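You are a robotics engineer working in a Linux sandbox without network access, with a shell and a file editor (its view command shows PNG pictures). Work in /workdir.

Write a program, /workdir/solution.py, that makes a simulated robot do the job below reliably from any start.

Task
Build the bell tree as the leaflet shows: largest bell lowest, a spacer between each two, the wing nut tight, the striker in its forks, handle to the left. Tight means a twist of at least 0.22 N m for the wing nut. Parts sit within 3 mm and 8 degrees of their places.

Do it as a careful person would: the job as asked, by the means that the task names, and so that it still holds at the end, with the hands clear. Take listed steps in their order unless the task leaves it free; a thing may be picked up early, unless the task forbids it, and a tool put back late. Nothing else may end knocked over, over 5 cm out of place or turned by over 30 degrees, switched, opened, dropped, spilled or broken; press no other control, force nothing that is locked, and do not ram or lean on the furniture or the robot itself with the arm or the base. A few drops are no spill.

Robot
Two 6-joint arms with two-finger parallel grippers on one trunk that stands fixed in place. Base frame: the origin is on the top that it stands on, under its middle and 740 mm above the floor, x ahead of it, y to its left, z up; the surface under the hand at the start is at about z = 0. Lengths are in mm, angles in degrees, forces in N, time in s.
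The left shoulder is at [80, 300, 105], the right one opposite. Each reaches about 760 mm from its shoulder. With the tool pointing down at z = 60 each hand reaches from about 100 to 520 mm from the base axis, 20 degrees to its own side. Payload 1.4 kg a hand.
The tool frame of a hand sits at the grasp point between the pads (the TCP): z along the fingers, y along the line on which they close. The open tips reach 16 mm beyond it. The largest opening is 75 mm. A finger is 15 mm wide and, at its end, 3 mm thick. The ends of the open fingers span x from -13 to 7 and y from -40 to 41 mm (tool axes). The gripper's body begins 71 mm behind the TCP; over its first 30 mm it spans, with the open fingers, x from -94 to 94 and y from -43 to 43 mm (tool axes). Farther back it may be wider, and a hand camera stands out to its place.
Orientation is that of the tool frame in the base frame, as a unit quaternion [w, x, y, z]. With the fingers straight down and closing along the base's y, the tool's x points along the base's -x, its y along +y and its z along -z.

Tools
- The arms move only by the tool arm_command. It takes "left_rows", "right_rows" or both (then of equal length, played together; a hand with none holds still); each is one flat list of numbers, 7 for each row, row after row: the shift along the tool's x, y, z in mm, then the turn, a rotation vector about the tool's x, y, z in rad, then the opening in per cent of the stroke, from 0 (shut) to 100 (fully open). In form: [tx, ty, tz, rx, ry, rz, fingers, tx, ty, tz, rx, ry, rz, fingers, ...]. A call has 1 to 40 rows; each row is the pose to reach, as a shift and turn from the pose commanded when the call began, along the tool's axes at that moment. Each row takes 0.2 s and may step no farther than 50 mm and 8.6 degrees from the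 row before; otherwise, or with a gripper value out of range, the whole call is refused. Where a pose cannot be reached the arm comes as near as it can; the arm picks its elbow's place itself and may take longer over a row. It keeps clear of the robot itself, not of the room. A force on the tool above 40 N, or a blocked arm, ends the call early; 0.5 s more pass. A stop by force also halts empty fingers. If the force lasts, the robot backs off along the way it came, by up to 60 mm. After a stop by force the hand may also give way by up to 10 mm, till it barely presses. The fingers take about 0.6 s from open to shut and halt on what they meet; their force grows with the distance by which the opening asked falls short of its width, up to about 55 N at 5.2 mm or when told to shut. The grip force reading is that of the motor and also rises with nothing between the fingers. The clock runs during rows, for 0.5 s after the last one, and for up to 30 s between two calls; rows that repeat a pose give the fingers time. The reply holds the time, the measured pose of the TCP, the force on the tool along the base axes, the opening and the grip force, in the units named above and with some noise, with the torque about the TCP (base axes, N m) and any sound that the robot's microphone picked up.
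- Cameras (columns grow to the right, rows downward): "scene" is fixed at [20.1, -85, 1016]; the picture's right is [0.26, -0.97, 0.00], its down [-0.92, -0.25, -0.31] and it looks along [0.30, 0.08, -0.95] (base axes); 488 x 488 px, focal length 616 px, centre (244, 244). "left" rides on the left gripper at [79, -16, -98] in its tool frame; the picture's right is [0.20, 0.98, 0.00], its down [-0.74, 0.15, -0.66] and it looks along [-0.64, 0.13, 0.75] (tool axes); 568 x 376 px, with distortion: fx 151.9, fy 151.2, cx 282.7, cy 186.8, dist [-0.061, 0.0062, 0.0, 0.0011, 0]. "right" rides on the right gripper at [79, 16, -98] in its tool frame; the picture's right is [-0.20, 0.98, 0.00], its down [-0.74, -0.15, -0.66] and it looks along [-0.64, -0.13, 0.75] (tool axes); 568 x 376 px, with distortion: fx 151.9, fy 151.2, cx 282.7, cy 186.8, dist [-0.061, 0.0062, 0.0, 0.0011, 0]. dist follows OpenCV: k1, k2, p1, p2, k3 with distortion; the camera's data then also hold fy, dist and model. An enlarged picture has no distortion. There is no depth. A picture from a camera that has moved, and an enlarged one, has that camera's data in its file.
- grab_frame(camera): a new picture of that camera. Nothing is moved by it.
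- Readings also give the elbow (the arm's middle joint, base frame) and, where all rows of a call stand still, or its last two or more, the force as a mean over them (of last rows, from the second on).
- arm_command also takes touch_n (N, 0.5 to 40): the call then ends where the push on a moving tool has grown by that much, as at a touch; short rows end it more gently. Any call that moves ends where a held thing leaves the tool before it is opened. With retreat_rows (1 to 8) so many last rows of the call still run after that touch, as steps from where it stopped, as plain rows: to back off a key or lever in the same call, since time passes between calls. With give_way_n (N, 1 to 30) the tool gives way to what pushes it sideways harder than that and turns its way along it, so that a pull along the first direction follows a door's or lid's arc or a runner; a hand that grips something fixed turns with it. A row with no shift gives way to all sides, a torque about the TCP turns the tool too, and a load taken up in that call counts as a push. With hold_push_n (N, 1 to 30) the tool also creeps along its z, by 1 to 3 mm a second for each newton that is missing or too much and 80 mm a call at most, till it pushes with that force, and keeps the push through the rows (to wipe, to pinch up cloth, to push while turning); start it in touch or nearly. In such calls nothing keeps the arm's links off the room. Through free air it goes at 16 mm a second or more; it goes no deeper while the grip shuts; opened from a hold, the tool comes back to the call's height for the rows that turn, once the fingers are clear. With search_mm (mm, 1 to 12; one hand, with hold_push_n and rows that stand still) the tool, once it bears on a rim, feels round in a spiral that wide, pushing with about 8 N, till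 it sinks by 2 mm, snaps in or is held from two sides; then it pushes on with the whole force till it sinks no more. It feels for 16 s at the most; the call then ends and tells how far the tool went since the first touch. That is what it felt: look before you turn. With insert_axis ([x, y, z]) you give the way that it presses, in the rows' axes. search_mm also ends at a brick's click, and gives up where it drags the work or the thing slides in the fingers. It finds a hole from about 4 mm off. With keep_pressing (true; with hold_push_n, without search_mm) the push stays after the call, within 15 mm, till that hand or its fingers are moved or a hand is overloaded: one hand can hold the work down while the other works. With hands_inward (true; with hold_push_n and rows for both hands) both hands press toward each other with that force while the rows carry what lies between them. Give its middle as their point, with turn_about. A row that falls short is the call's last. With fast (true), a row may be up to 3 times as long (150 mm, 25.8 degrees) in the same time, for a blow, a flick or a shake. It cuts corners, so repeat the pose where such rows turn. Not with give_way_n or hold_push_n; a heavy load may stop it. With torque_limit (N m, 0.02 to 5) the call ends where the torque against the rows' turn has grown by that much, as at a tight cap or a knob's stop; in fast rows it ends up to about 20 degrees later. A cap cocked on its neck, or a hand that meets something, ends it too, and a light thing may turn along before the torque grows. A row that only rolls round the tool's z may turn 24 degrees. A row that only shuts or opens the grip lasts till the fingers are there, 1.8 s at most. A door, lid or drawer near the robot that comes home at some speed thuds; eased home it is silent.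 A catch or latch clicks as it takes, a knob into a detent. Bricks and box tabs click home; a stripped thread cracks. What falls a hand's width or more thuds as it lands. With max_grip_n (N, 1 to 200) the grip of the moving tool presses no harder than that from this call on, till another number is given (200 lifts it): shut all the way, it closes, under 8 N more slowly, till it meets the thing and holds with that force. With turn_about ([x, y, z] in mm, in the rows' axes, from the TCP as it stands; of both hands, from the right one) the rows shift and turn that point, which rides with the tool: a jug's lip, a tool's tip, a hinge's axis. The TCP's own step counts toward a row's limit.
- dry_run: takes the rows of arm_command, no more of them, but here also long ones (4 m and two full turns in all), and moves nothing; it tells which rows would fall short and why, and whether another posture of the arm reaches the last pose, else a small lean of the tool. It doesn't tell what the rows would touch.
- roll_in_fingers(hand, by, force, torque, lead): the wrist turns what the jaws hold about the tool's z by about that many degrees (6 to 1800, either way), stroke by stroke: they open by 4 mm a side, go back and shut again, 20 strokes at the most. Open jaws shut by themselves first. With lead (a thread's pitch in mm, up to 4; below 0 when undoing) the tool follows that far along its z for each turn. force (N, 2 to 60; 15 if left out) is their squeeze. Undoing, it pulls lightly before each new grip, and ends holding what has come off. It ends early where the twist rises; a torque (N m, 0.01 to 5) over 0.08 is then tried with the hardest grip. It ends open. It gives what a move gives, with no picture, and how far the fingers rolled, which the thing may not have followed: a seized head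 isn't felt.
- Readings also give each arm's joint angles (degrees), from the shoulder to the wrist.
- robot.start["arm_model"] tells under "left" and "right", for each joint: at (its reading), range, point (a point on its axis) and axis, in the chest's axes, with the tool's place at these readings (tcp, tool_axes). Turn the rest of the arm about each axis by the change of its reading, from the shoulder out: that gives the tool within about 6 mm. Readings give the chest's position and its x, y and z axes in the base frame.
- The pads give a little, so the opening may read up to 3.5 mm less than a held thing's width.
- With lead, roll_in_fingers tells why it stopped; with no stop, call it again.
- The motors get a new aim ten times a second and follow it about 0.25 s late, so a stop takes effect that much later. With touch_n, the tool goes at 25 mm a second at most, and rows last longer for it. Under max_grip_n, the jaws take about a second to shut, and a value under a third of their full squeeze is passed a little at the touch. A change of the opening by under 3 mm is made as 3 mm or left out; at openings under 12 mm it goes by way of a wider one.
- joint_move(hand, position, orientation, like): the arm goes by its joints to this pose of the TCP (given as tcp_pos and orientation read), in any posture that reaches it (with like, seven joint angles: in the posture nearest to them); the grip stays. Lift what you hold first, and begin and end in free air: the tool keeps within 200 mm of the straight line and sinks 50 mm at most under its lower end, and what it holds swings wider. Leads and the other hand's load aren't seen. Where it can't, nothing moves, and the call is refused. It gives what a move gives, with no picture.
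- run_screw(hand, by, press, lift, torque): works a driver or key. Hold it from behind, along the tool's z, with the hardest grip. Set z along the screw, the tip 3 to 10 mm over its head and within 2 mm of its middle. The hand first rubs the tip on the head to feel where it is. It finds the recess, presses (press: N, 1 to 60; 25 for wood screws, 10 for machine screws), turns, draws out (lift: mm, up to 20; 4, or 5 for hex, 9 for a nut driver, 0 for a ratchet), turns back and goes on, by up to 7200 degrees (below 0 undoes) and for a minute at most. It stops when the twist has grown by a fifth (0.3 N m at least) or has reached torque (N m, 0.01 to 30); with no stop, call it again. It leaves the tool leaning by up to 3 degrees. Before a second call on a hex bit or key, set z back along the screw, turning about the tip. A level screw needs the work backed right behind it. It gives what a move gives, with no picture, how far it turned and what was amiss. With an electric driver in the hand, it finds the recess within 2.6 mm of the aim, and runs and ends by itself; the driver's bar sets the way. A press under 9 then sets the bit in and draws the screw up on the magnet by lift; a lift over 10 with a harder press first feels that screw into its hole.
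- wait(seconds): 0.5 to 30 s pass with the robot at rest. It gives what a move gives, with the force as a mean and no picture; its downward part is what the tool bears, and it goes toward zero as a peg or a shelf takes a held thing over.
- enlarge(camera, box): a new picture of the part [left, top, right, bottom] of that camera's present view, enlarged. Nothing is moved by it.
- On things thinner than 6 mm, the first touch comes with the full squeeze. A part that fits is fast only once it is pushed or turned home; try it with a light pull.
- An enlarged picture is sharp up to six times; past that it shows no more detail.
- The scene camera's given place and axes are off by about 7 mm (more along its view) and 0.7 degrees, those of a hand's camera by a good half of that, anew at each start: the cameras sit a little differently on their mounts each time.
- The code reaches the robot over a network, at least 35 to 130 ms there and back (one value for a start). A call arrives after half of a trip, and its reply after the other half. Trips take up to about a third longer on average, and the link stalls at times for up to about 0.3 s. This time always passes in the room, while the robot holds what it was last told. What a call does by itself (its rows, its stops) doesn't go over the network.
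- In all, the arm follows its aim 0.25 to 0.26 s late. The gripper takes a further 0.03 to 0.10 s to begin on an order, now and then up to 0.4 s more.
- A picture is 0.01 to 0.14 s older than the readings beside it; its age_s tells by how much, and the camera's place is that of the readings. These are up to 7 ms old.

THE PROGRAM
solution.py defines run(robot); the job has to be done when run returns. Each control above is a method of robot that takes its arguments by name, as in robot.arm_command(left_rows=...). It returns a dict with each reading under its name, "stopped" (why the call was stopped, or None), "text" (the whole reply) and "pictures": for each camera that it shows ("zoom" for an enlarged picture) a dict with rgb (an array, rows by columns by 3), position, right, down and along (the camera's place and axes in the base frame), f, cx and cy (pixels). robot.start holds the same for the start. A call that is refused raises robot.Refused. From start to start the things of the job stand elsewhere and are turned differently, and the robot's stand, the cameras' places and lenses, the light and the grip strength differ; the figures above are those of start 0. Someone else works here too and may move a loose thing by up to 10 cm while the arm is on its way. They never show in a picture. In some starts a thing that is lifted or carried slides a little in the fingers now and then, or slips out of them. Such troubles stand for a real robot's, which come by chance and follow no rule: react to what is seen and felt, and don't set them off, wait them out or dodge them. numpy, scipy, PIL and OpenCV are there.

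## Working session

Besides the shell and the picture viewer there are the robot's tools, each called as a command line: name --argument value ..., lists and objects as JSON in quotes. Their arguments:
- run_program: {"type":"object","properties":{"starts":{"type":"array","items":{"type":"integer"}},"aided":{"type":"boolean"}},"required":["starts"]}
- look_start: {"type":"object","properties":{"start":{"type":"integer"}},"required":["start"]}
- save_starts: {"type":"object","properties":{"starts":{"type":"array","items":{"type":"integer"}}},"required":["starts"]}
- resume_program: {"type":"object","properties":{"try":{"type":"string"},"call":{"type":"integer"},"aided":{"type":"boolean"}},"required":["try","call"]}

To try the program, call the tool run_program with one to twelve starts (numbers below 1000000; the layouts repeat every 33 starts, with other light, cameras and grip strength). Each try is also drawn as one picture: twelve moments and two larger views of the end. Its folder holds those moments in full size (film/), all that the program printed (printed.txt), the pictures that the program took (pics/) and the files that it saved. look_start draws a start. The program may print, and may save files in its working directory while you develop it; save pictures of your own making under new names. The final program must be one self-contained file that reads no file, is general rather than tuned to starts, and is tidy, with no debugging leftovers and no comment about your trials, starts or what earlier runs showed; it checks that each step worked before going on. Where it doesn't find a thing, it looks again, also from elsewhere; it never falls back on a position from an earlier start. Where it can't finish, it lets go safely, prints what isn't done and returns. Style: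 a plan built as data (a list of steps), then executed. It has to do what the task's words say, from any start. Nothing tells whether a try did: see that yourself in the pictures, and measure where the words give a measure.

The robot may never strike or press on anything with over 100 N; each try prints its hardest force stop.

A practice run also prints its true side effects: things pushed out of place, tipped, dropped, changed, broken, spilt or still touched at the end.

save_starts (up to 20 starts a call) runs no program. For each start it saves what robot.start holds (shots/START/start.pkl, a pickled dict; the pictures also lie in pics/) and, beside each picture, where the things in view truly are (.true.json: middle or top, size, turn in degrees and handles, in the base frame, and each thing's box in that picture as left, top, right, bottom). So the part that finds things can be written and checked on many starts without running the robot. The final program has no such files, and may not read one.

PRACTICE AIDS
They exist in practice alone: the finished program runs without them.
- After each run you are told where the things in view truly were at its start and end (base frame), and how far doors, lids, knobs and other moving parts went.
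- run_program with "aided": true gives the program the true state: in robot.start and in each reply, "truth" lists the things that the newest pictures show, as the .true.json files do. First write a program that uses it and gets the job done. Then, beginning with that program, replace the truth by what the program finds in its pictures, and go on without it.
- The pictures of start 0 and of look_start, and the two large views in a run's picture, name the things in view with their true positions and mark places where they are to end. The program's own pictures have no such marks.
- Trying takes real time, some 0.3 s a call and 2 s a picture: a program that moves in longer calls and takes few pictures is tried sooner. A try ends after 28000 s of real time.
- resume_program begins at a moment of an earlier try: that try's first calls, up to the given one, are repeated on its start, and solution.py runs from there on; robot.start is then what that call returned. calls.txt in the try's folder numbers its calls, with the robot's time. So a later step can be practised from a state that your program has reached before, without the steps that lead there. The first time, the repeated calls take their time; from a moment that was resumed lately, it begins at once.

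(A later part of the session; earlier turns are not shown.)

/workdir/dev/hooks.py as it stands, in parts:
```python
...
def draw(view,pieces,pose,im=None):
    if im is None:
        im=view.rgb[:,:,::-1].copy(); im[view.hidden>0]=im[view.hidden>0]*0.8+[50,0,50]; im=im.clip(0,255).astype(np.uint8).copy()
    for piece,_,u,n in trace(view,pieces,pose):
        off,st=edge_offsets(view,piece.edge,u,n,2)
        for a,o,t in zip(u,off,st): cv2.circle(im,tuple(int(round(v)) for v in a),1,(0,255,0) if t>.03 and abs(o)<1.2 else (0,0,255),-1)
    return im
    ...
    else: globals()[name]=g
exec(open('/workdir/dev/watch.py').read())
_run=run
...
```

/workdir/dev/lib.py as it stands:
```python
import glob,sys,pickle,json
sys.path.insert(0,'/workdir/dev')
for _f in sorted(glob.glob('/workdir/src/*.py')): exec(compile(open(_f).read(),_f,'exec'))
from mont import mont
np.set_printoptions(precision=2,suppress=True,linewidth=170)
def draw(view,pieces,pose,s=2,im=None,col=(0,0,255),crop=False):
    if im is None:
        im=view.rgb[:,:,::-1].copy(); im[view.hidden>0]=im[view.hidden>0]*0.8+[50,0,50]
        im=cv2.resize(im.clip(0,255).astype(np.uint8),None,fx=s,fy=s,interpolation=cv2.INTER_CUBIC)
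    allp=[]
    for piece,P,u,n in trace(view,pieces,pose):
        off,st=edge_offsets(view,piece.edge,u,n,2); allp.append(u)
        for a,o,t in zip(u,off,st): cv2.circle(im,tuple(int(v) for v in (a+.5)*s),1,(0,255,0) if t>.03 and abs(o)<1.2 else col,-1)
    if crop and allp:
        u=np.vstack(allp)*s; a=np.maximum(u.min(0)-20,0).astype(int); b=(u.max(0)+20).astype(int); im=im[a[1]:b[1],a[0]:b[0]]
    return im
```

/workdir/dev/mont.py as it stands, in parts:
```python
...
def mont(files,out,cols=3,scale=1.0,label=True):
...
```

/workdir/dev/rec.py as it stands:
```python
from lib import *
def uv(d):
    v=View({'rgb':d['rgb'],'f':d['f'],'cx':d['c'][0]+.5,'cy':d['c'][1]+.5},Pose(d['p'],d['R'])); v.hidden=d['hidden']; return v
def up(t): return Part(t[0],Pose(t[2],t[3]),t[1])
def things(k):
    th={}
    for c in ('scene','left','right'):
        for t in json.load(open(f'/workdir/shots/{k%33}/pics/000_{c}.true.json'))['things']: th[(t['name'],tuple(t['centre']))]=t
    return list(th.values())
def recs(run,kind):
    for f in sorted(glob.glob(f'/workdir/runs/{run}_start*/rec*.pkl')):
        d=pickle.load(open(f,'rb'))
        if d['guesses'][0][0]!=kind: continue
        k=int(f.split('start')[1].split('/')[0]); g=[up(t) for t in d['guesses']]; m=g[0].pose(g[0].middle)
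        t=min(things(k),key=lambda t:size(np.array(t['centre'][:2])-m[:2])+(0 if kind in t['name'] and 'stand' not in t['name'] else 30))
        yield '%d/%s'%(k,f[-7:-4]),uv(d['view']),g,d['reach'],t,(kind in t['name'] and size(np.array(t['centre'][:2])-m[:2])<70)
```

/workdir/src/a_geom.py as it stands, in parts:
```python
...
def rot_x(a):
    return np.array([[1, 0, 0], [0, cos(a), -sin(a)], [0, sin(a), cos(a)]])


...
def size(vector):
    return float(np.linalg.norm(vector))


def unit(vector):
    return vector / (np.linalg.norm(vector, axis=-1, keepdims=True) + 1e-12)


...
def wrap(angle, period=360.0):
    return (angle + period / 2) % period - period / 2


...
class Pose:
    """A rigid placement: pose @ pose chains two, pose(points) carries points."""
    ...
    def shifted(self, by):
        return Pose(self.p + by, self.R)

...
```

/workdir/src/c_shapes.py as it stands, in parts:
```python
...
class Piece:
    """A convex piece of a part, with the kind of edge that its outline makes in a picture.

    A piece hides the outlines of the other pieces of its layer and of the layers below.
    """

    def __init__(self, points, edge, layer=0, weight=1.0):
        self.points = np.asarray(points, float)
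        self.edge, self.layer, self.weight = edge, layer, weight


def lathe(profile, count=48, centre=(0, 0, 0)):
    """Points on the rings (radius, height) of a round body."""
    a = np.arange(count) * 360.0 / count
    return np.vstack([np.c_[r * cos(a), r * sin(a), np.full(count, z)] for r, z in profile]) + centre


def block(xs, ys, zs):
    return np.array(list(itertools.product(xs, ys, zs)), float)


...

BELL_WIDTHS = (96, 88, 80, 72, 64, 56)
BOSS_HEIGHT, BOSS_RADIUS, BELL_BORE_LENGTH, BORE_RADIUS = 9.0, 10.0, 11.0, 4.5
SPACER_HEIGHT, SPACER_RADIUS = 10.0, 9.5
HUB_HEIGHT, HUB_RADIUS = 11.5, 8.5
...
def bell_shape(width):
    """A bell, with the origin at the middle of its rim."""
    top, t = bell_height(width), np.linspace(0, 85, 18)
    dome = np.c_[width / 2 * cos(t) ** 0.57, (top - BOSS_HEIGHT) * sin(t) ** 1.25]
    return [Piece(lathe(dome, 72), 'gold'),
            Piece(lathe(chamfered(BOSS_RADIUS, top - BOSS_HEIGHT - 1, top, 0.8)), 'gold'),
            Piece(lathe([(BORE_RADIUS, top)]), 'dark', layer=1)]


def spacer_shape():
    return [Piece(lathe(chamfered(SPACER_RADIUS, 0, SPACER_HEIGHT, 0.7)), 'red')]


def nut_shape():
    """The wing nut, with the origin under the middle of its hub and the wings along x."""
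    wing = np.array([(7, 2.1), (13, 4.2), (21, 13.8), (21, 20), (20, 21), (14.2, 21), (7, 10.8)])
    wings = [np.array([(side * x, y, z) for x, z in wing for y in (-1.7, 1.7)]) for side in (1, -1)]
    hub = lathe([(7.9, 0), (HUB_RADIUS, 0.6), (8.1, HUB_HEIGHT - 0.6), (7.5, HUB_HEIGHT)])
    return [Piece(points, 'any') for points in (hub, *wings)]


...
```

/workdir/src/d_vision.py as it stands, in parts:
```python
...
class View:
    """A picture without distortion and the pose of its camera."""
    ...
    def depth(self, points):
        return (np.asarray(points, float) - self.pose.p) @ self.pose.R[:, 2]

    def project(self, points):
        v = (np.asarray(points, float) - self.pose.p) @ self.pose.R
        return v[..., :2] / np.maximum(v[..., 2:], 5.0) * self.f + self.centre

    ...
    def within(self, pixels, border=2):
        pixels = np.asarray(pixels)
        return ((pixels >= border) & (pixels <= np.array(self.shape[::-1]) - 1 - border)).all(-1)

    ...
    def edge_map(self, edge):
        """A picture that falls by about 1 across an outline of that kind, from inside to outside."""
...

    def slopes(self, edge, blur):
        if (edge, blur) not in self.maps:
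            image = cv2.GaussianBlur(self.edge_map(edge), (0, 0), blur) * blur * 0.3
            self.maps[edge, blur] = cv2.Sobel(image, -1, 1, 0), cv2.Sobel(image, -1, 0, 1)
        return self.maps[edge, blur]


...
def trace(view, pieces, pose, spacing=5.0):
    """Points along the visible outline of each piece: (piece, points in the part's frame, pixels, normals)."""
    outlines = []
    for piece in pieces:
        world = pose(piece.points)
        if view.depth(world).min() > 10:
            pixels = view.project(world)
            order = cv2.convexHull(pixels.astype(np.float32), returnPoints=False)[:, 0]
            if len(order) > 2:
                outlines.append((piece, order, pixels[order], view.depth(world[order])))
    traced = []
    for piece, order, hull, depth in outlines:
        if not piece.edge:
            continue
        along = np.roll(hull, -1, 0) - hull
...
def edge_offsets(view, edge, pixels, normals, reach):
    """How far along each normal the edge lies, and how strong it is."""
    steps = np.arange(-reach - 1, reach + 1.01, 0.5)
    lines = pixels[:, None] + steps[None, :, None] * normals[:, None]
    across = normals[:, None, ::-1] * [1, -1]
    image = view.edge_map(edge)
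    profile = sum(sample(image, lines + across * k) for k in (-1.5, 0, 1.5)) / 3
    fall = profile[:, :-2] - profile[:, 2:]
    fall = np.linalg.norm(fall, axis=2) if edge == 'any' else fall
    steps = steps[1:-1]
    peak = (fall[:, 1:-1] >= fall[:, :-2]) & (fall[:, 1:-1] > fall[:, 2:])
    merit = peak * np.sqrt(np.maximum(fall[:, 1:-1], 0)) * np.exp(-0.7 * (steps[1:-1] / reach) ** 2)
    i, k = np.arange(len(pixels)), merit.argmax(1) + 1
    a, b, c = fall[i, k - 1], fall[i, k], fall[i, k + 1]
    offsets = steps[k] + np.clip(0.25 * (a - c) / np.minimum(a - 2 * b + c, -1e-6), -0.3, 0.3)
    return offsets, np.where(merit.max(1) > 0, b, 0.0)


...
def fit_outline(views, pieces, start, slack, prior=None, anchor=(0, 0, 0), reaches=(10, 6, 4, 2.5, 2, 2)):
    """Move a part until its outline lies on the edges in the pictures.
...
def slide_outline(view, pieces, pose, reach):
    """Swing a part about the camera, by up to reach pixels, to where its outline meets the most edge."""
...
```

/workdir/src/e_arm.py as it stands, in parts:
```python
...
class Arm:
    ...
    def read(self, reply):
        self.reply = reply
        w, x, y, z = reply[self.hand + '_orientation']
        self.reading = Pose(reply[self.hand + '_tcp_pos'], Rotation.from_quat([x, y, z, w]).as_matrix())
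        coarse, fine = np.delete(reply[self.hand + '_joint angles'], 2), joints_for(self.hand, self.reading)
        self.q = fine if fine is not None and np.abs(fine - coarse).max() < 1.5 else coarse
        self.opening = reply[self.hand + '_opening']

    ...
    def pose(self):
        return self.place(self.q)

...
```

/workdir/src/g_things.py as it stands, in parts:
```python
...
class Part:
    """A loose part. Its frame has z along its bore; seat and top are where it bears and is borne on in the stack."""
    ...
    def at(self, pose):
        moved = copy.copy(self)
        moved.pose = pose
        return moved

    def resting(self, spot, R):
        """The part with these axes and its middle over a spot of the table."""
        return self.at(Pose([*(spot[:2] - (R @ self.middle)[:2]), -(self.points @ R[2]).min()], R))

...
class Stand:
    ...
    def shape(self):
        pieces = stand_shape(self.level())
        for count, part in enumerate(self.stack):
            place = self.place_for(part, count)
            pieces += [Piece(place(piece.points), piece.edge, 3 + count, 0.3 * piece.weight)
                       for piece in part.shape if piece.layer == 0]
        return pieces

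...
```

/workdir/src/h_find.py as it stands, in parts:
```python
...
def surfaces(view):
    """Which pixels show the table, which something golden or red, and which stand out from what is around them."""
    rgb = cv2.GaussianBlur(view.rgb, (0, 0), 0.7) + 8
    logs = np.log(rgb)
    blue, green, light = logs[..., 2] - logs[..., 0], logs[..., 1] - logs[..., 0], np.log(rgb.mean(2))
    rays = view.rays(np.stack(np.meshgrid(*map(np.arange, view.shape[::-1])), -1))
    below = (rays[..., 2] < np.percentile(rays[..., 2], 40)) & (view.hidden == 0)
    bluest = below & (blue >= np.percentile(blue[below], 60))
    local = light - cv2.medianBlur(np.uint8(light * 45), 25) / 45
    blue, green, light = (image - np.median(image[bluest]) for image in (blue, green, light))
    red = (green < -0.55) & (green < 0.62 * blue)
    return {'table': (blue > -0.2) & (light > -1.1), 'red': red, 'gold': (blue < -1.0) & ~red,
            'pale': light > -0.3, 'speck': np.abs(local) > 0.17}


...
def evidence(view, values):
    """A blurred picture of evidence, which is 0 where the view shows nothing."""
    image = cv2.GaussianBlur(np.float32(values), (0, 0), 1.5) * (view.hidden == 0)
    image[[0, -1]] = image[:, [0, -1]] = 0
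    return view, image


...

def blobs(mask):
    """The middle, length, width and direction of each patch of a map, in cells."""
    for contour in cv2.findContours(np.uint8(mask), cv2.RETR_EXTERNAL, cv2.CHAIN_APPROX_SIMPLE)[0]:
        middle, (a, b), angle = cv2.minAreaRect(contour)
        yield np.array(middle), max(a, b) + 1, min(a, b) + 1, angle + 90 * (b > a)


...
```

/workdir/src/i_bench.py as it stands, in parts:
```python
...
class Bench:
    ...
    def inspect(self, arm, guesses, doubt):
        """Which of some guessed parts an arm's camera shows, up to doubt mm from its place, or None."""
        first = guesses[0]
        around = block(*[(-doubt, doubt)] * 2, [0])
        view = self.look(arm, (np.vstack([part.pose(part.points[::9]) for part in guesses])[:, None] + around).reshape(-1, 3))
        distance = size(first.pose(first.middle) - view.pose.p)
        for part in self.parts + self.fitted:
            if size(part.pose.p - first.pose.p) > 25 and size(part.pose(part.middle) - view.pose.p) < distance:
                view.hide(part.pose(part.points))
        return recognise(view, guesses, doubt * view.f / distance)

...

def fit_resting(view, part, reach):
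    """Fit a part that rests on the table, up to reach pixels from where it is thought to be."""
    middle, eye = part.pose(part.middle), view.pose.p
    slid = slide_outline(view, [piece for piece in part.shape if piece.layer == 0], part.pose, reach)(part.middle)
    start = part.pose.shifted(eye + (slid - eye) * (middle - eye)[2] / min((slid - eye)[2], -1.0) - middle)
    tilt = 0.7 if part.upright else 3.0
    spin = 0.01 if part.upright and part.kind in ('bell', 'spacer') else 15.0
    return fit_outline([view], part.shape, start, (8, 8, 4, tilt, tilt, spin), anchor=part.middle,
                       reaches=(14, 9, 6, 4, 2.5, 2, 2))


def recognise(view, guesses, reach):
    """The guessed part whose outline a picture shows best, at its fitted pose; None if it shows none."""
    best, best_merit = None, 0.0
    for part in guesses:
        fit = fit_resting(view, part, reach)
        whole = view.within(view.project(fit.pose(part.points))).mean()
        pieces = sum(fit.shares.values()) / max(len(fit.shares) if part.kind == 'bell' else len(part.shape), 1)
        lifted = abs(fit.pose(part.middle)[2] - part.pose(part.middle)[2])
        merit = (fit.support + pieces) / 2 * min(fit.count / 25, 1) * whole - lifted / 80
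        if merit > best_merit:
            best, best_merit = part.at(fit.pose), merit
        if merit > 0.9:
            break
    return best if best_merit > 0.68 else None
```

View /tmp/m.png

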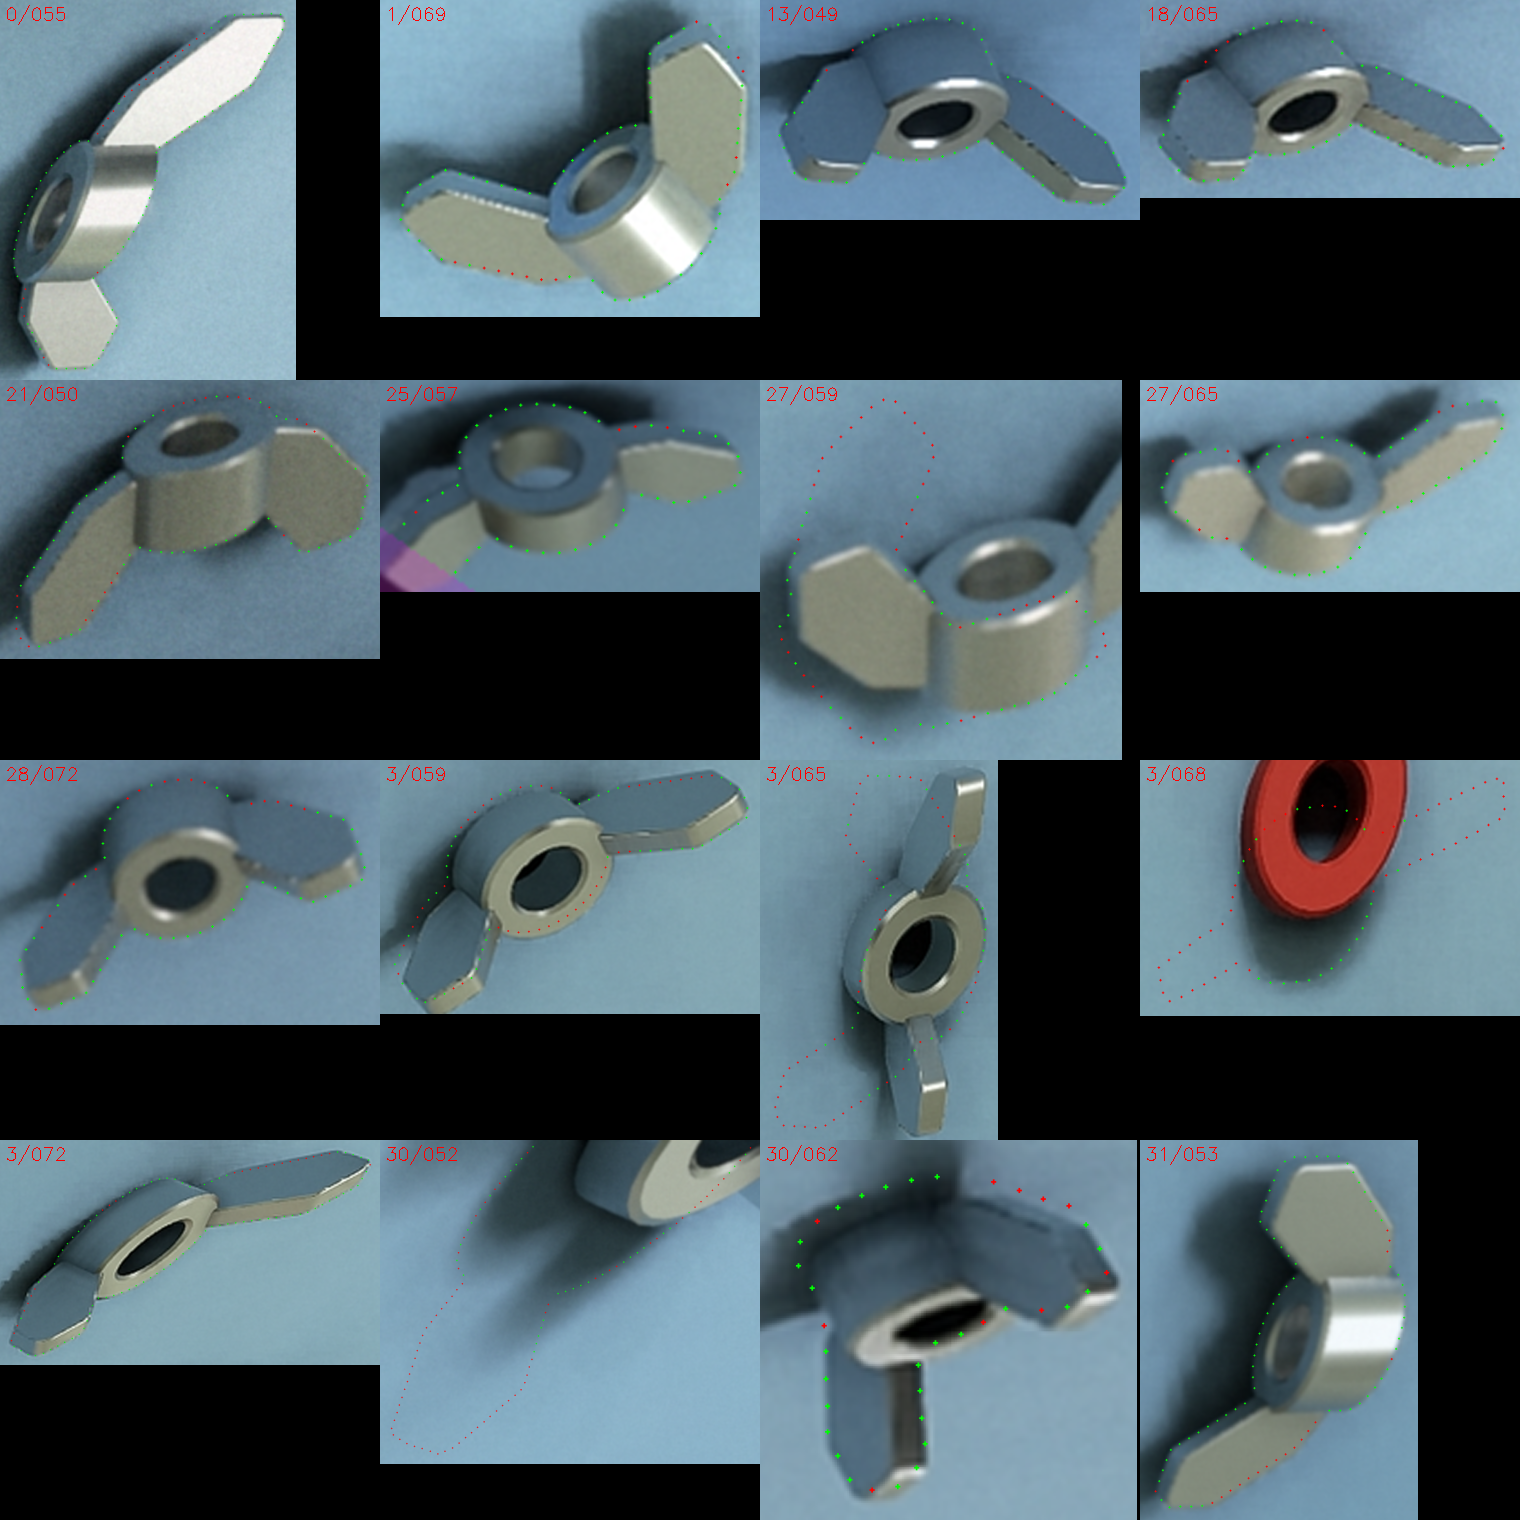

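```bash
cd /workdir; cat > dev/ed.py <<'E'
def sub(f,a,b):
    f='/workdir/src/'+f if not f.startswith(('dev','/')) else f
    s=open(f).read(); assert s.count(a)==1,(f,a,s.count(a)); open(f,'w').write(s.replace(a,b))
def cut(f,a,b,new):
    """replace from the start of a up to (not including) b; b=None: to the end"""
    f='/workdir/src/'+f if not f.startswith(('dev','/')) else f
    s=open(f).read(); assert s.count(a)==1,(f,a,s.count(a)); i=s.index(a); j=len(s) if b is None else s.index(b,i+1); open(f,'w').write(s[:i]+new+s[j:])
E
PYTHONPATH=dev python3 - <<'E'
from ed import *
sub('c_shapes.py','''    A piece hides the outlines of the other pieces of its layer and of the layers below.
    """

    def __init__(self, points, edge, layer=0, weight=1.0):
        self.points = np.asarray(points, float)
        self.edge, self.layer, self.weight = edge, layer, weight
''','''    A piece hides the outlines of the other pieces of its layer and of the layers below.
    A flat piece shows only from the side that it faces.
    """

    def __init__(self, points, edge, layer=0, weight=1.0, facing=None):
        self.points = np.asarray(points, float)
        self.edge, self.layer, self.weight, self.facing = edge, layer, weight, facing
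''')
sub('c_shapes.py','''BELL_WIDTHS = (''','''def mouth(radius, height, edge, facing=Z):
    return Piece(lathe([(radius, height)]), edge, layer=1, facing=facing)


BELL_WIDTHS = (''')
sub('c_shapes.py',"Piece(lathe([(BORE_RADIUS, top)]), 'dark', layer=1)]","mouth(BORE_RADIUS, top, 'dark')]")
sub('c_shapes.py',"SPACER_HEIGHT, 0.7)), 'red')]","SPACER_HEIGHT, 0.7)), 'red'),\n            mouth(4.75, SPACER_HEIGHT, 'dark'), mouth(4.75, 0, 'dark', -Z)]")
sub('c_shapes.py',"for points in (hub, *wings)]","for points in (hub, *wings)] + [mouth(4.4, HUB_HEIGHT, 'any'), mouth(4.8, 0, 'any', -Z)]")
sub('d_vision.py','''        if view.depth(world).min() > 10:
''','''        facing = piece.facing is None or unit(view.pose.p - world.mean(0)) @ pose.R @ piece.facing > 0.2
        if facing and view.depth(world).min() > 10:
''')
sub('d_vision.py','''    def slopes(self''','''    def grain(self, edge):
        if (edge, 'grain') not in self.maps:
            steps = np.atleast_3d(np.diff(self.edge_map(edge)[::4], axis=1))
            self.maps[edge, 'grain'] = float(np.median(np.linalg.norm(steps, axis=2)))
        return self.maps[edge, 'grain']

    def shrunk(self, factor):
        """The same view with its pixels larger by a factor."""
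        (cx, cy), scale = (self.centre + 0.5) / factor, {'dsize': None, 'fx': 1 / factor, 'fy': 1 / factor}
        view = View({'rgb': cv2.resize(self.rgb, interpolation=cv2.INTER_AREA, **scale),
                     'f': self.f / factor, 'cx': cx, 'cy': cy}, self.pose)
        view.hidden = cv2.resize(self.hidden, interpolation=cv2.INTER_NEAREST, **scale)
        return view

    def slopes(self''')
sub('d_vision.py',"np.where(merit.max(1) > 0, b, 0.0)","np.where(merit.max(1) > 0, b - 2 * view.grain(edge), 0.0)")
cut('i_bench.py','def fit_resting',None,'''def fit_resting(view, coarse, part, doubt):
    """Fit a part that rests on the table up to doubt mm from its place, first in a coarser copy of the view."""
    middle, eye = part.pose(part.middle), view.pose.p
    outer = [piece for piece in part.shape if piece.layer == 0]
    slid = slide_outline(coarse, outer, part.pose, doubt * coarse.f / view.depth(middle))(part.middle)
    start = part.pose.shifted(eye + (slid - eye) * (middle - eye)[2] / min((slid - eye)[2], -1.0) - middle)
    tilt = 0.7 if part.upright else 3.0
    slack = 8, 8, 4, tilt, tilt, 0.01 if part.upright and part.kind in ('bell', 'spacer') else 15.0
    rough = fit_outline([coarse], part.shape, start, slack, anchor=part.middle, reaches=(14, 9, 6, 4, 2.5))
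    return fit_outline([view], part.shape, rough.pose, slack, start, part.middle, reaches=(5, 3, 2, 2))


def recognise(view, guesses, doubt):
    """The guessed part whose outline a picture shows best, at its fitted pose; None if it shows none."""
    first = guesses[0]
    span = size(np.ptp(view.project(first.pose(first.points)), axis=0))
    coarse = view.shrunk(max(span / (110 if first.kind in ('nut', 'spacer') else 250), 1))
    best, best_merit = None, 0.0
    for part in guesses:
        fit = fit_resting(view, coarse, part, doubt)
        whole = view.within(view.project(fit.pose(part.points))).mean()
        pieces = sum(fit.shares.values()) / max(len(fit.shares), 1 if part.kind in ('bell', 'spacer') else 3)
        lifted = abs(fit.pose(part.middle)[2] - part.pose(part.middle)[2])
        merit = (fit.support + pieces) / 2 * min(fit.count / 25, 1) * whole - lifted / 80
        if merit > best_merit:
            best, best_merit = part.at(fit.pose), merit
        if merit > 0.9:
            break
    return best if best_merit > 0.68 else None
''')
sub('i_bench.py','recognise(view, guesses, doubt * view.f / distance)','recognise(view, guesses, doubt)')
E
cat > dev/trec.py <<'E'
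import sys; sys.path.insert(0,'/workdir/dev')
from rec import *
import time,re
ims=[]
src=open('/workdir/src/i_bench.py').read(); src=src[src.index('def recognise'):]; exec(re.sub(r'return best if best_merit.*','return best,best_merit',src))
for kind in sys.argv[2:]:
  good=[];bad=[]; t0=time.time()
  for tag,v,g,reach,t,real in recs(sys.argv[1],kind):
    if kind=='bell': g=g+[Part('bell',g[0].pose,w) for w in BELL_WIDTHS if w not in [x.width for x in g]]
    p,m=recognise(v,g,12)
    ok=p is not None and (kind=='spacer' and m>.9 or real and size(p.pose(p.middle)-t['centre'])<22 and (kind!='bell' or p.width==t['size'][0]) and (kind!='striker' or abs(wrap(p.pose.yaw-t['yaw']))<5) and (kind!='nut' or (abs(p.pose.tilt-t['tilt'])<10 and abs(wrap(p.pose.yaw-t['yaw'],180))<6)))
    (good if ok else bad).append((round(float(m),2),tag))
    if p is not None and ((not ok and m>.55) or (ok and m<.75) or (kind=='nut' and real and not ok)): im=draw(v,p.shape,p.pose,1); cv2.putText(im,tag+' %.2f %s'%(m,ok),(5,20),0,.6,(0,0,255)); ims.append(im)
  print(kind,len(good),'good med %.2f lowest'%np.median([g[0] for g in good]),sorted(good)[:6],'\n  ',len(bad),'bad highest',sorted(bad)[::-1][:5],'%.1f s each'%((time.time()-t0)/(len(good)+len(bad))))
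mont(ims[:16],'/tmp/m.png',4,.6)
E
python3 dev/trec.py 022 bell spacer striker nut
```

```text
bell 84 good med 0.94 lowest [(0.57, '4/047'), (0.69, '1/051'), (0.75, '28/064'), (0.75, '28/076'), (0.76, '27/053'), (0.76, '27/068')] 
   1 bad highest [(0.58, '1/065')] 0.2 s each
spacer 55 good med 0.81 lowest [(0.2, '13/048'), (0.4, '0/060'), (0.46, '31/052'), (0.58, '0/054'), (0.63, '28/070'), (0.69, '4/050')] 
   7 bad highest [(0.9, '25/053'), (0.86, '28/068'), (0.82, '4/060'), (0.82, '3/056'), (0.77, '3/057')] 0.2 s each
striker 28 good med 0.92 lowest [(0.23, '0/050'), (0.49, '31/067'), (0.5, '21/046'), (0.61, '1/074'), (0.63, '1/103'), (0.74, '1/054')] 
   10 bad highest [(0.41, '21/061'), (0.37, '30/060'), (0.31, '1/085'), (0.25, '1/066'), (0.22, '25/084')] 0.1 s each
nut 12 good med 0.77 lowest [(0.48, '27/065'), (0.68, '25/057'), (0.69, '28/072'), (0.69, '31/053'), (0.76, '1/069'), (0.76, '21/050')] 
   19 bad highest [(0.52, '0/055'), (0.48, '3/066'), (0.45, '30/061'), (0.45, '27/059'), (0.44, '3/065')] 0.7 s each
```

```bash
cd /workdir; cat > /tmp/t.py <<'E'
import sys; sys.path.insert(0,'/workdir/dev')
from rec import *
R={}
for tag,v,g,reach,t,real in recs('022','spacer'):
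    p=g[0]; full=p.shape; p.shape=full[:1]; f=fit_resting(v,v,p,12)
    if f.support<.97: continue
    for r in (3.75,4,4.25,4.5,4.75,5,5.25,5.5):
        for piece,_,u,n in trace(v,[mouth(r,10,'dark')],f.pose,3):
            off,st=edge_offsets(v,'dark',u,n,2); R.setdefault(r,[]).append((np.mean((st>.03)&(abs(off)<1.2)),np.median(st*(abs(off)<1.2))))
for r in R: print(r,np.mean(R[r],0))
ims=[]
for tag,v,g,reach,t,real in recs('022','nut'):
    if tag not in '0/055 27/065 25/057 28/072 31/053 3/065 27/059 3/059'.split(): continue
    first=g[0]; span = size(np.ptp(v.project(first.pose(first.points)), axis=0)); c=v.shrunk(max(span/110,1))
    F=[fit_resting(v,c,q,12) for q in g]; f=max(F,key=lambda f:f.support)
    print(tag,'%.0f'%span,t['yaw'],t['tilt'],' '.join('%.0f:%.2f'%(q.pose.yaw,x.support) for q,x in zip(g,F)),np.round(list(f.shares.values()),2))
    im=draw(v,g[0].shape,f.pose,3,crop=True); im=cv2.resize(im,None,fx=380/max(im.shape[:2]),fy=380/max(im.shape[:2]),interpolation=cv2.INTER_AREA); cv2.putText(im,tag,(5,20),0,.6,(0,0,255)); ims.append(im)
mont(ims[:16],'/tmp/m.png',4,1)
E
python3 /tmp/t.py
```

```text
3.75 [0.35 0.02]
4 [0.42 0.05]
4.25 [0.47 0.16]
4.5 [0.59 0.21]
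4.75 [0.58 0.2 ]
5 [0.67 0.22]
5.25 [0.5  0.12]
5.5 [0.12 0.01]
0/055 232 178.0 90 0:0.45 30:0.42 60:0.32 90:0.32 120:0.33 150:0.58 0:0.30 30:0.29 60:0.34 90:0.38 120:0.37 150:0.43 180:0.47 -150:0.42 -120:0.38 -90:0.28 -60:0.30 -30:0.30 [0.59 0.83 0.43 0.3 ]
25/057 137 154.0 90 0:0.44 30:0.46 60:0.38 90:0.29 120:0.38 150:0.39 0:0.55 30:0.41 60:0.43 90:0.39 120:0.48 150:0.39 180:0.40 -150:0.46 -120:0.39 -90:0.52 -60:0.46 -30:0.68 [1.   0.62 0.3  0.79]
27/059 180 -69.0 90 0:0.28 30:0.26 60:0.18 90:0.21 120:0.24 150:0.38 0:0.21 30:0.19 60:0.31 90:0.28 120:0.27 150:0.37 180:0.24 -150:0.31 -120:0.42 -90:0.46 -60:0.37 -30:0.30 [0.52 0.48 0.44 0.38]
27/065 116 -69.0 90 0:0.29 30:0.47 60:0.31 90:0.28 120:0.29 150:0.28 0:0.30 30:0.29 60:0.41 90:0.37 120:0.33 150:0.28 180:0.26 -150:0.41 -120:0.39 -90:0.44 -60:0.48 -30:0.38 [0.2  0.53 0.64 0.58]
28/072 128 -63.0 0 0:0.31 30:0.37 60:0.38 90:0.70 120:0.72 150:0.29 0:0.30 30:0.31 60:0.27 90:0.35 120:0.39 150:0.34 180:0.42 -150:0.28 -120:0.24 -90:0.35 -60:0.35 -30:0.30 [0.67 0.67 0.96 0.53]
3/059 203 -17.0 0 0:0.79 30:0.33 60:0.22 90:0.48 120:0.51 150:0.76 0:0.28 30:0.32 60:0.31 90:0.22 120:0.38 150:0.46 180:0.49 -150:0.36 -120:0.25 -90:0.28 -60:0.34 -30:0.20 [0.77 0.92 0.7  0.79]
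3/065 172 -17.0 0 0:0.34 30:0.29 60:0.44 90:0.27 120:0.47 150:0.41 0:0.25 30:0.33 60:0.23 90:0.26 120:0.42 150:0.36 180:0.38 -150:0.32 -120:0.18 -90:0.22 -60:0.30 -30:0.24 [0.73 0.1  0.32 0.8 ]
31/053 210 30.0 90 0:0.29 30:0.35 60:0.32 90:0.31 120:0.23 150:0.31 0:0.41 30:0.70 60:0.34 90:0.33 120:0.35 150:0.41 180:0.31 -150:0.23 -120:0.24 -90:0.36 -60:0.41 -30:0.32 [0.97 0.55 0.64 0.62]
```

View /tmp/m.png

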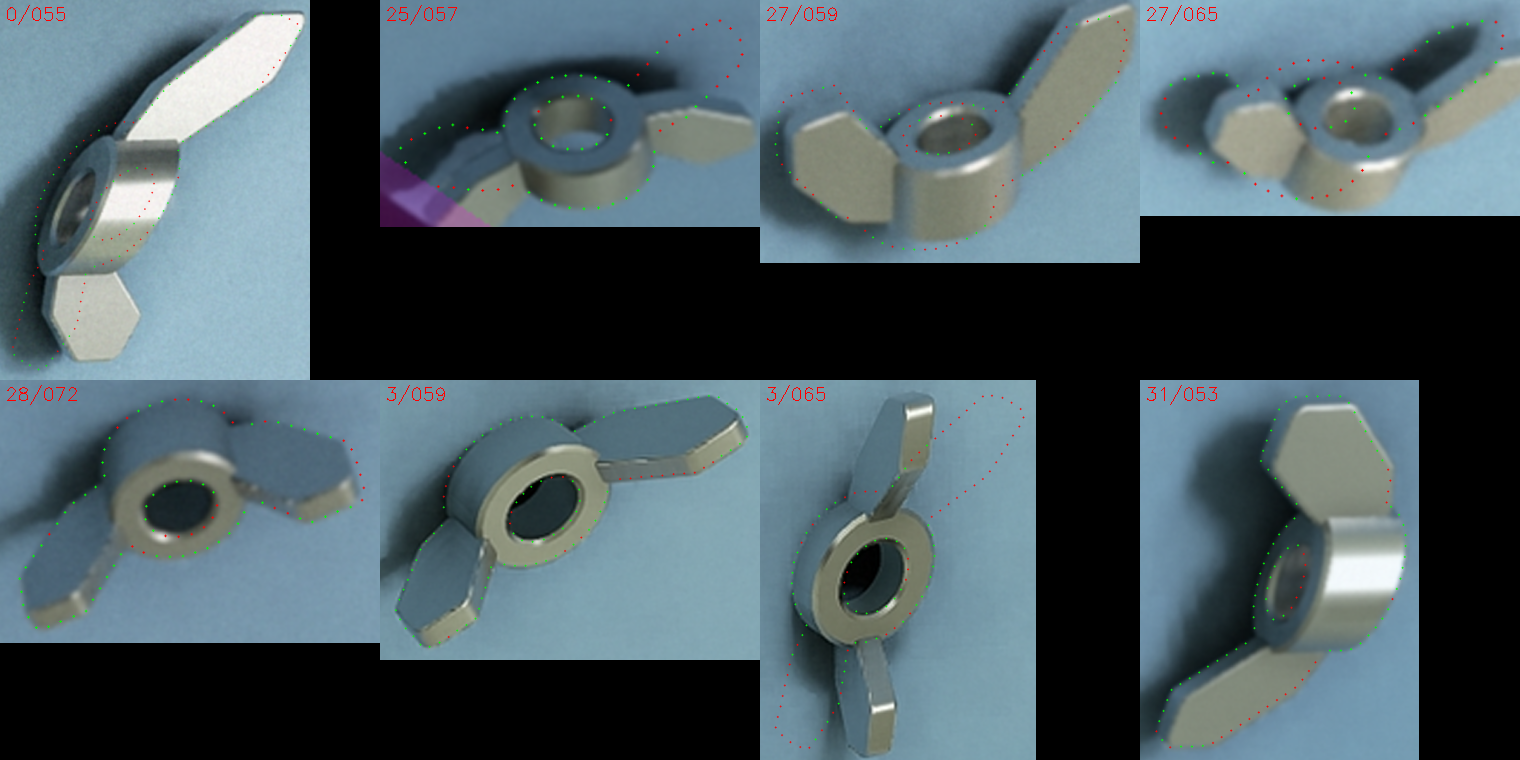

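```bash
cd /workdir; PYTHONPATH=dev python3 - <<'E'
from ed import *
sub('c_shapes.py',"SPACER_HEIGHT, 0.7)), 'red'),\n            mouth(4.75, SPACER_HEIGHT, 'dark'), mouth(4.75, 0, 'dark', -Z)]","SPACER_HEIGHT, 0.7)), 'red')]")
sub('h_find.py',"'pale': light > -0.3,","'steel': (blue < -0.2) & (blue > -0.9) & (light > -0.8), 'pale': light > -0.3,\n           ")
sub('h_find.py','def blobs(mask)','''def guess_nut(view, spot, doubt):
    """The nut near a spot, upright and on its side, by its upper faces, which mirror the ceiling."""
    def mirrored(points):
        return np.vstack([points, np.array(points) * [-1, 1, 1]])

    ridge = np.array([(10, 0, 15), (13, 0, 19.3), (16, 0, 21), (19, 0, 21)])
    upright = (lathe([(6.2, HUB_HEIGHT)], 10), mirrored(ridge),
               np.vstack([mirrored(ridge + 5 * Y), mirrored(ridge - 5 * Y), block((-4, 4), (-11, 11), [HUB_HEIGHT])]))
    lying = (block((-3, 0, 3), [8], (2, 6, 10)), mirrored([(12, 1.7, 7), (13, 1.7, 13), (18, 1.7, 14), (16, 1.7, 19), (19, 1.7, 19)]),
             mirrored([(8, 1.7, 19), (12, 1.7, 24), (18, 1.7, 24), (24, 1.7, 20), (24, 1.7, 13), (19, 1.7, 7), (14, 1.7, 1)]))
    steel = [evidence(view, np.where(surfaces(view)['steel'], 1, -1))]
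    guesses, reach = [], np.arange(-doubt, doubt + 1, 2.0)
    for R, (hub, wings, around), period in ((np.eye(3), upright, 180), (rot_x(90), lying, 360)):
        nut = Part('nut', Pose()).resting(np.zeros(3), R)
        pose, score = search([(nut.pose(hub), 0.4, steel), (nut.pose(wings), 0.6, steel), (nut.pose(around), -0.6, steel)],
                             spot[0] + reach, spot[1] + reach, np.arange(0, period, 10))
        guesses += [nut.at(pose @ nut.pose)] * bool(score > 0.5)
    return guesses


def blobs(mask)''')
sub('i_bench.py','''    slid = slide_outline(coarse, outer, part.pose, doubt * coarse.f / view.depth(middle))(part.middle)
    start = part.pose.shifted(eye + (slid - eye) * (middle - eye)[2] / min((slid - eye)[2], -1.0) - middle)
''','''    start, reaches = part.pose, (4, 3, 2)
    if doubt:
        slid = slide_outline(coarse, outer, part.pose, doubt * coarse.f / view.depth(middle))(part.middle)
        start = part.pose.shifted(eye + (slid - eye) * (middle - eye)[2] / min((slid - eye)[2], -1.0) - middle)
        reaches = (14, 9, 6, 4, 2.5)
''')
sub('i_bench.py',"anchor=part.middle, reaches=(14, 9, 6, 4, 2.5))","anchor=part.middle, reaches=reaches)")
sub('i_bench.py','''    best, best_merit = None, 0.0
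    for part in guesses:
        fit = fit_resting(''','''    if first.kind == 'nut':
        guesses, doubt = guess_nut(view, first.pose(first.middle), doubt + 6), 0
    best, best_merit = None, 0.0
    for part in guesses:
        fit = fit_resting(''')
E
python3 dev/trec.py 022 nut; cat > /tmp/t.py <<'E'
import sys; sys.path.insert(0,'/workdir/dev')
from rec import *
ims=[]
_s=search
def search(*a):
    r=_s(*a); print('%.2f'%r[1],end=' '); return r
for tag,v,g,reach,t,real in recs('022','nut'):
    first=g[0]; span = size(np.ptp(v.project(first.pose(first.points)), axis=0)); c=v.shrunk(max(span/110,1))
    print(tag,real and t['tilt'],end=': '); g=guess_nut(v,first.pose(first.middle),18)
    F=[fit_resting(v,c,q,0) for q in g]; print(['%.2f'%f.support for f in F],end=' | ')
    if not F: continue
    f=max(F,key=lambda f:f.support)
    im=draw(v,g[0].shape,f.pose,3,crop=True); im=cv2.resize(im,None,fx=300/max(im.shape[:2]),fy=300/max(im.shape[:2]),interpolation=cv2.INTER_AREA); cv2.putText(im,tag,(5,20),0,.6,(0,0,255)); ims.append(im)
mont(ims[:20],'/tmp/m.png',5,1)
E
python3 /tmp/t.py
```

```text
nut 15 good med 0.77 lowest [(0.14, '30/052'), (0.64, '27/059'), (0.71, '28/072'), (0.73, '3/065'), (0.74, '3/059'), (0.75, '31/053')] 
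   16 bad highest [(0.55, '30/062'), (0.2, '1/059'), (0.19, '3/062'), (0.15, '3/060'), (0.05, '3/067')] 0.2 s each
0/055 90: ['0.38', '0.79'] | 1/059 False: ['0.27'] | 1/069 90: ['0.32', '0.80'] | 13/049 0: ['0.91', '0.24'] | 18/065 0: ['0.84', '0.29'] | 21/050 90: ['0.21', '0.76'] | 21/051 False: [] | 21/052 False: [] | 25/057 90: ['0.25', '0.81'] | 27/059 90: ['0.14', '0.65'] | 27/060 False: [] | 27/065 90: ['0.25', '0.82'] | 28/071 False: [] | 28/072 0: ['0.73', '0.38'] | 3/059 0: ['0.75', '0.40'] | 3/060 False: ['0.21', '0.37'] | 3/061 False: [] | 3/062 False: ['0.22'] | 3/065 0: ['0.77', '0.25'] | 3/066 False: [] | 3/067 False: ['0.14'] | 3/068 0: [] | 3/072 0: ['0.83', '0.28'] | 30/052 0: ['0.53'] | 30/053 False: [] | 30/061 False: [] | 30/062 0: ['0.57'] | 31/053 90: ['0.36', '0.76'] | 4/054 False: [] | 4/055 False: [] | 4/061 90: ['0.36', '0.79'] | 
```

View /tmp/m.png

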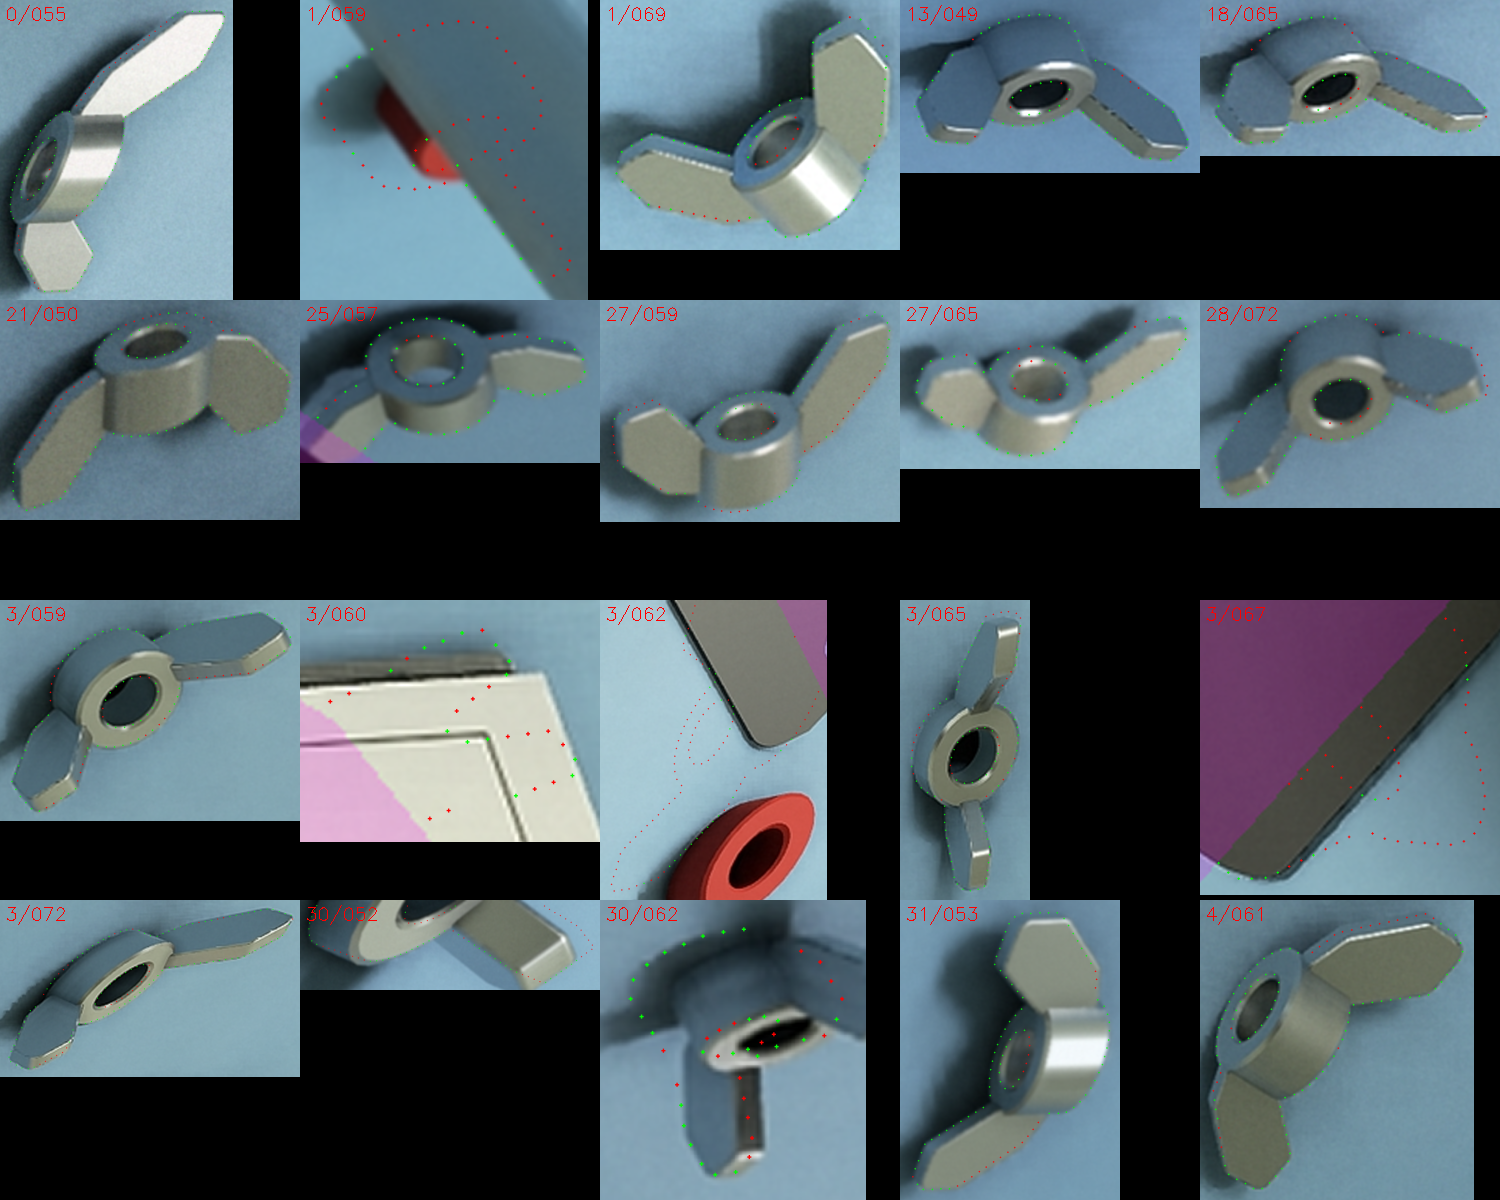

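```bash
cd /workdir; cat > /tmp/t.py <<'E'
import sys; sys.path.insert(0,'/workdir/dev')
from rec import *
def shape(P):
    z1,x2,z2,x3,z3,z4,x5,z5,x6,z7,th,r0,r1,h,b1,b0=P
    wing = np.array([(7, z1), (x2, z2), (x3, z3), (x3, z4), (x5, z5), (x6, z5), (7, z7)])
    wings = [np.array([(side * x, y, z) for x, z in wing for y in (-th, th)]) for side in (1, -1)]
    hub = lathe([(r0-.6, 0), (r0, 0.6), (r1, h - 0.6), (r1-.6, h)])
    return [Piece(points, 'any') for points in (hub, *wings)] + [mouth(b1, h, 'any'), mouth(b0, 0, 'any', -Z)]
D=[]
for tag,v,g,reach,t,real in recs('022','nut'):
    if real and tag not in ('30/052','30/062','3/068'):
        p=recognise(v,g,12)
        if p: D.append((tag,v,p.pose))
def cost(P,show=False):
    S=shape(P); c=0
    for i,(tag,v,p) in enumerate(D):
        f=fit_outline([v],S,p,(8,8,8,2,2,5),anchor=(0,0,10),reaches=(4,3,2)); o=[]
        for piece,_,u,n in trace(v,S,f.pose,2.):
            off,st=edge_offsets(v,piece.edge,u,n,3); o.append(np.where(st>.03,np.minimum(off**2,4),4))
        c+=np.concatenate(o).mean()
        if show: print(tag,'%.2f z %.1f'%(f.support,f.pose([0,0,10.5])[2]),end='; ')
    return c/len(D)
P=np.array([2.1,13,4.2,21,13.8,20,20,21,14.2,10.8,1.7,8.5,8.1,11.5,4.4,4.8]); c=cost(P); print(c)
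for step in (.6,.3,.15):
    for j in range(len(P)):
        for d in (1,-1):
            while True:
                Q=P.copy(); Q[j]+=d*step*(.5 if j in (10,11,12,14,15) else 1)
                if j==7 or j==3: break
                k=cost(Q)
                if k<c-4e-3: P,c=Q,k
                else: break
    print(P,c)
cost(P,True)
E
time python3 /tmp/t.py
```

```text
0.9116778746564608
[ 0.9 14.2  4.2 21.  13.2 20.  20.  21.  14.2 10.8  1.7  8.5  8.1 10.9  4.4  4.2] 0.5778165486729369
[ 0.9  14.2   4.2  21.   13.2  20.   20.   21.   14.2  10.8   1.85  8.65  8.4  10.9   4.4   4.2 ] 0.462731664166804
[ 0.9  14.2   4.2  21.   13.35 20.   20.   21.   14.2  10.8   1.85  8.65  8.4  10.9   4.4   4.2 ] 0.4578926713334707
0/055 0.93 z 5.2; 1/069 0.91 z 7.8; 13/049 0.91 z 11.2; 18/065 0.90 z 10.2; 21/050 0.84 z 5.4; 25/057 0.92 z 8.5; 27/065 0.88 z 9.1; 28/072 0.84 z 8.2; 3/059 0.93 z 9.5; 3/065 0.94 z 9.7; 3/072 0.92 z 11.0; 31/053 0.91 z 6.3; 4/061 0.96 z 5.9; 
real	0m23.846s
user	0m23.379s
sys	0m0.633s
```

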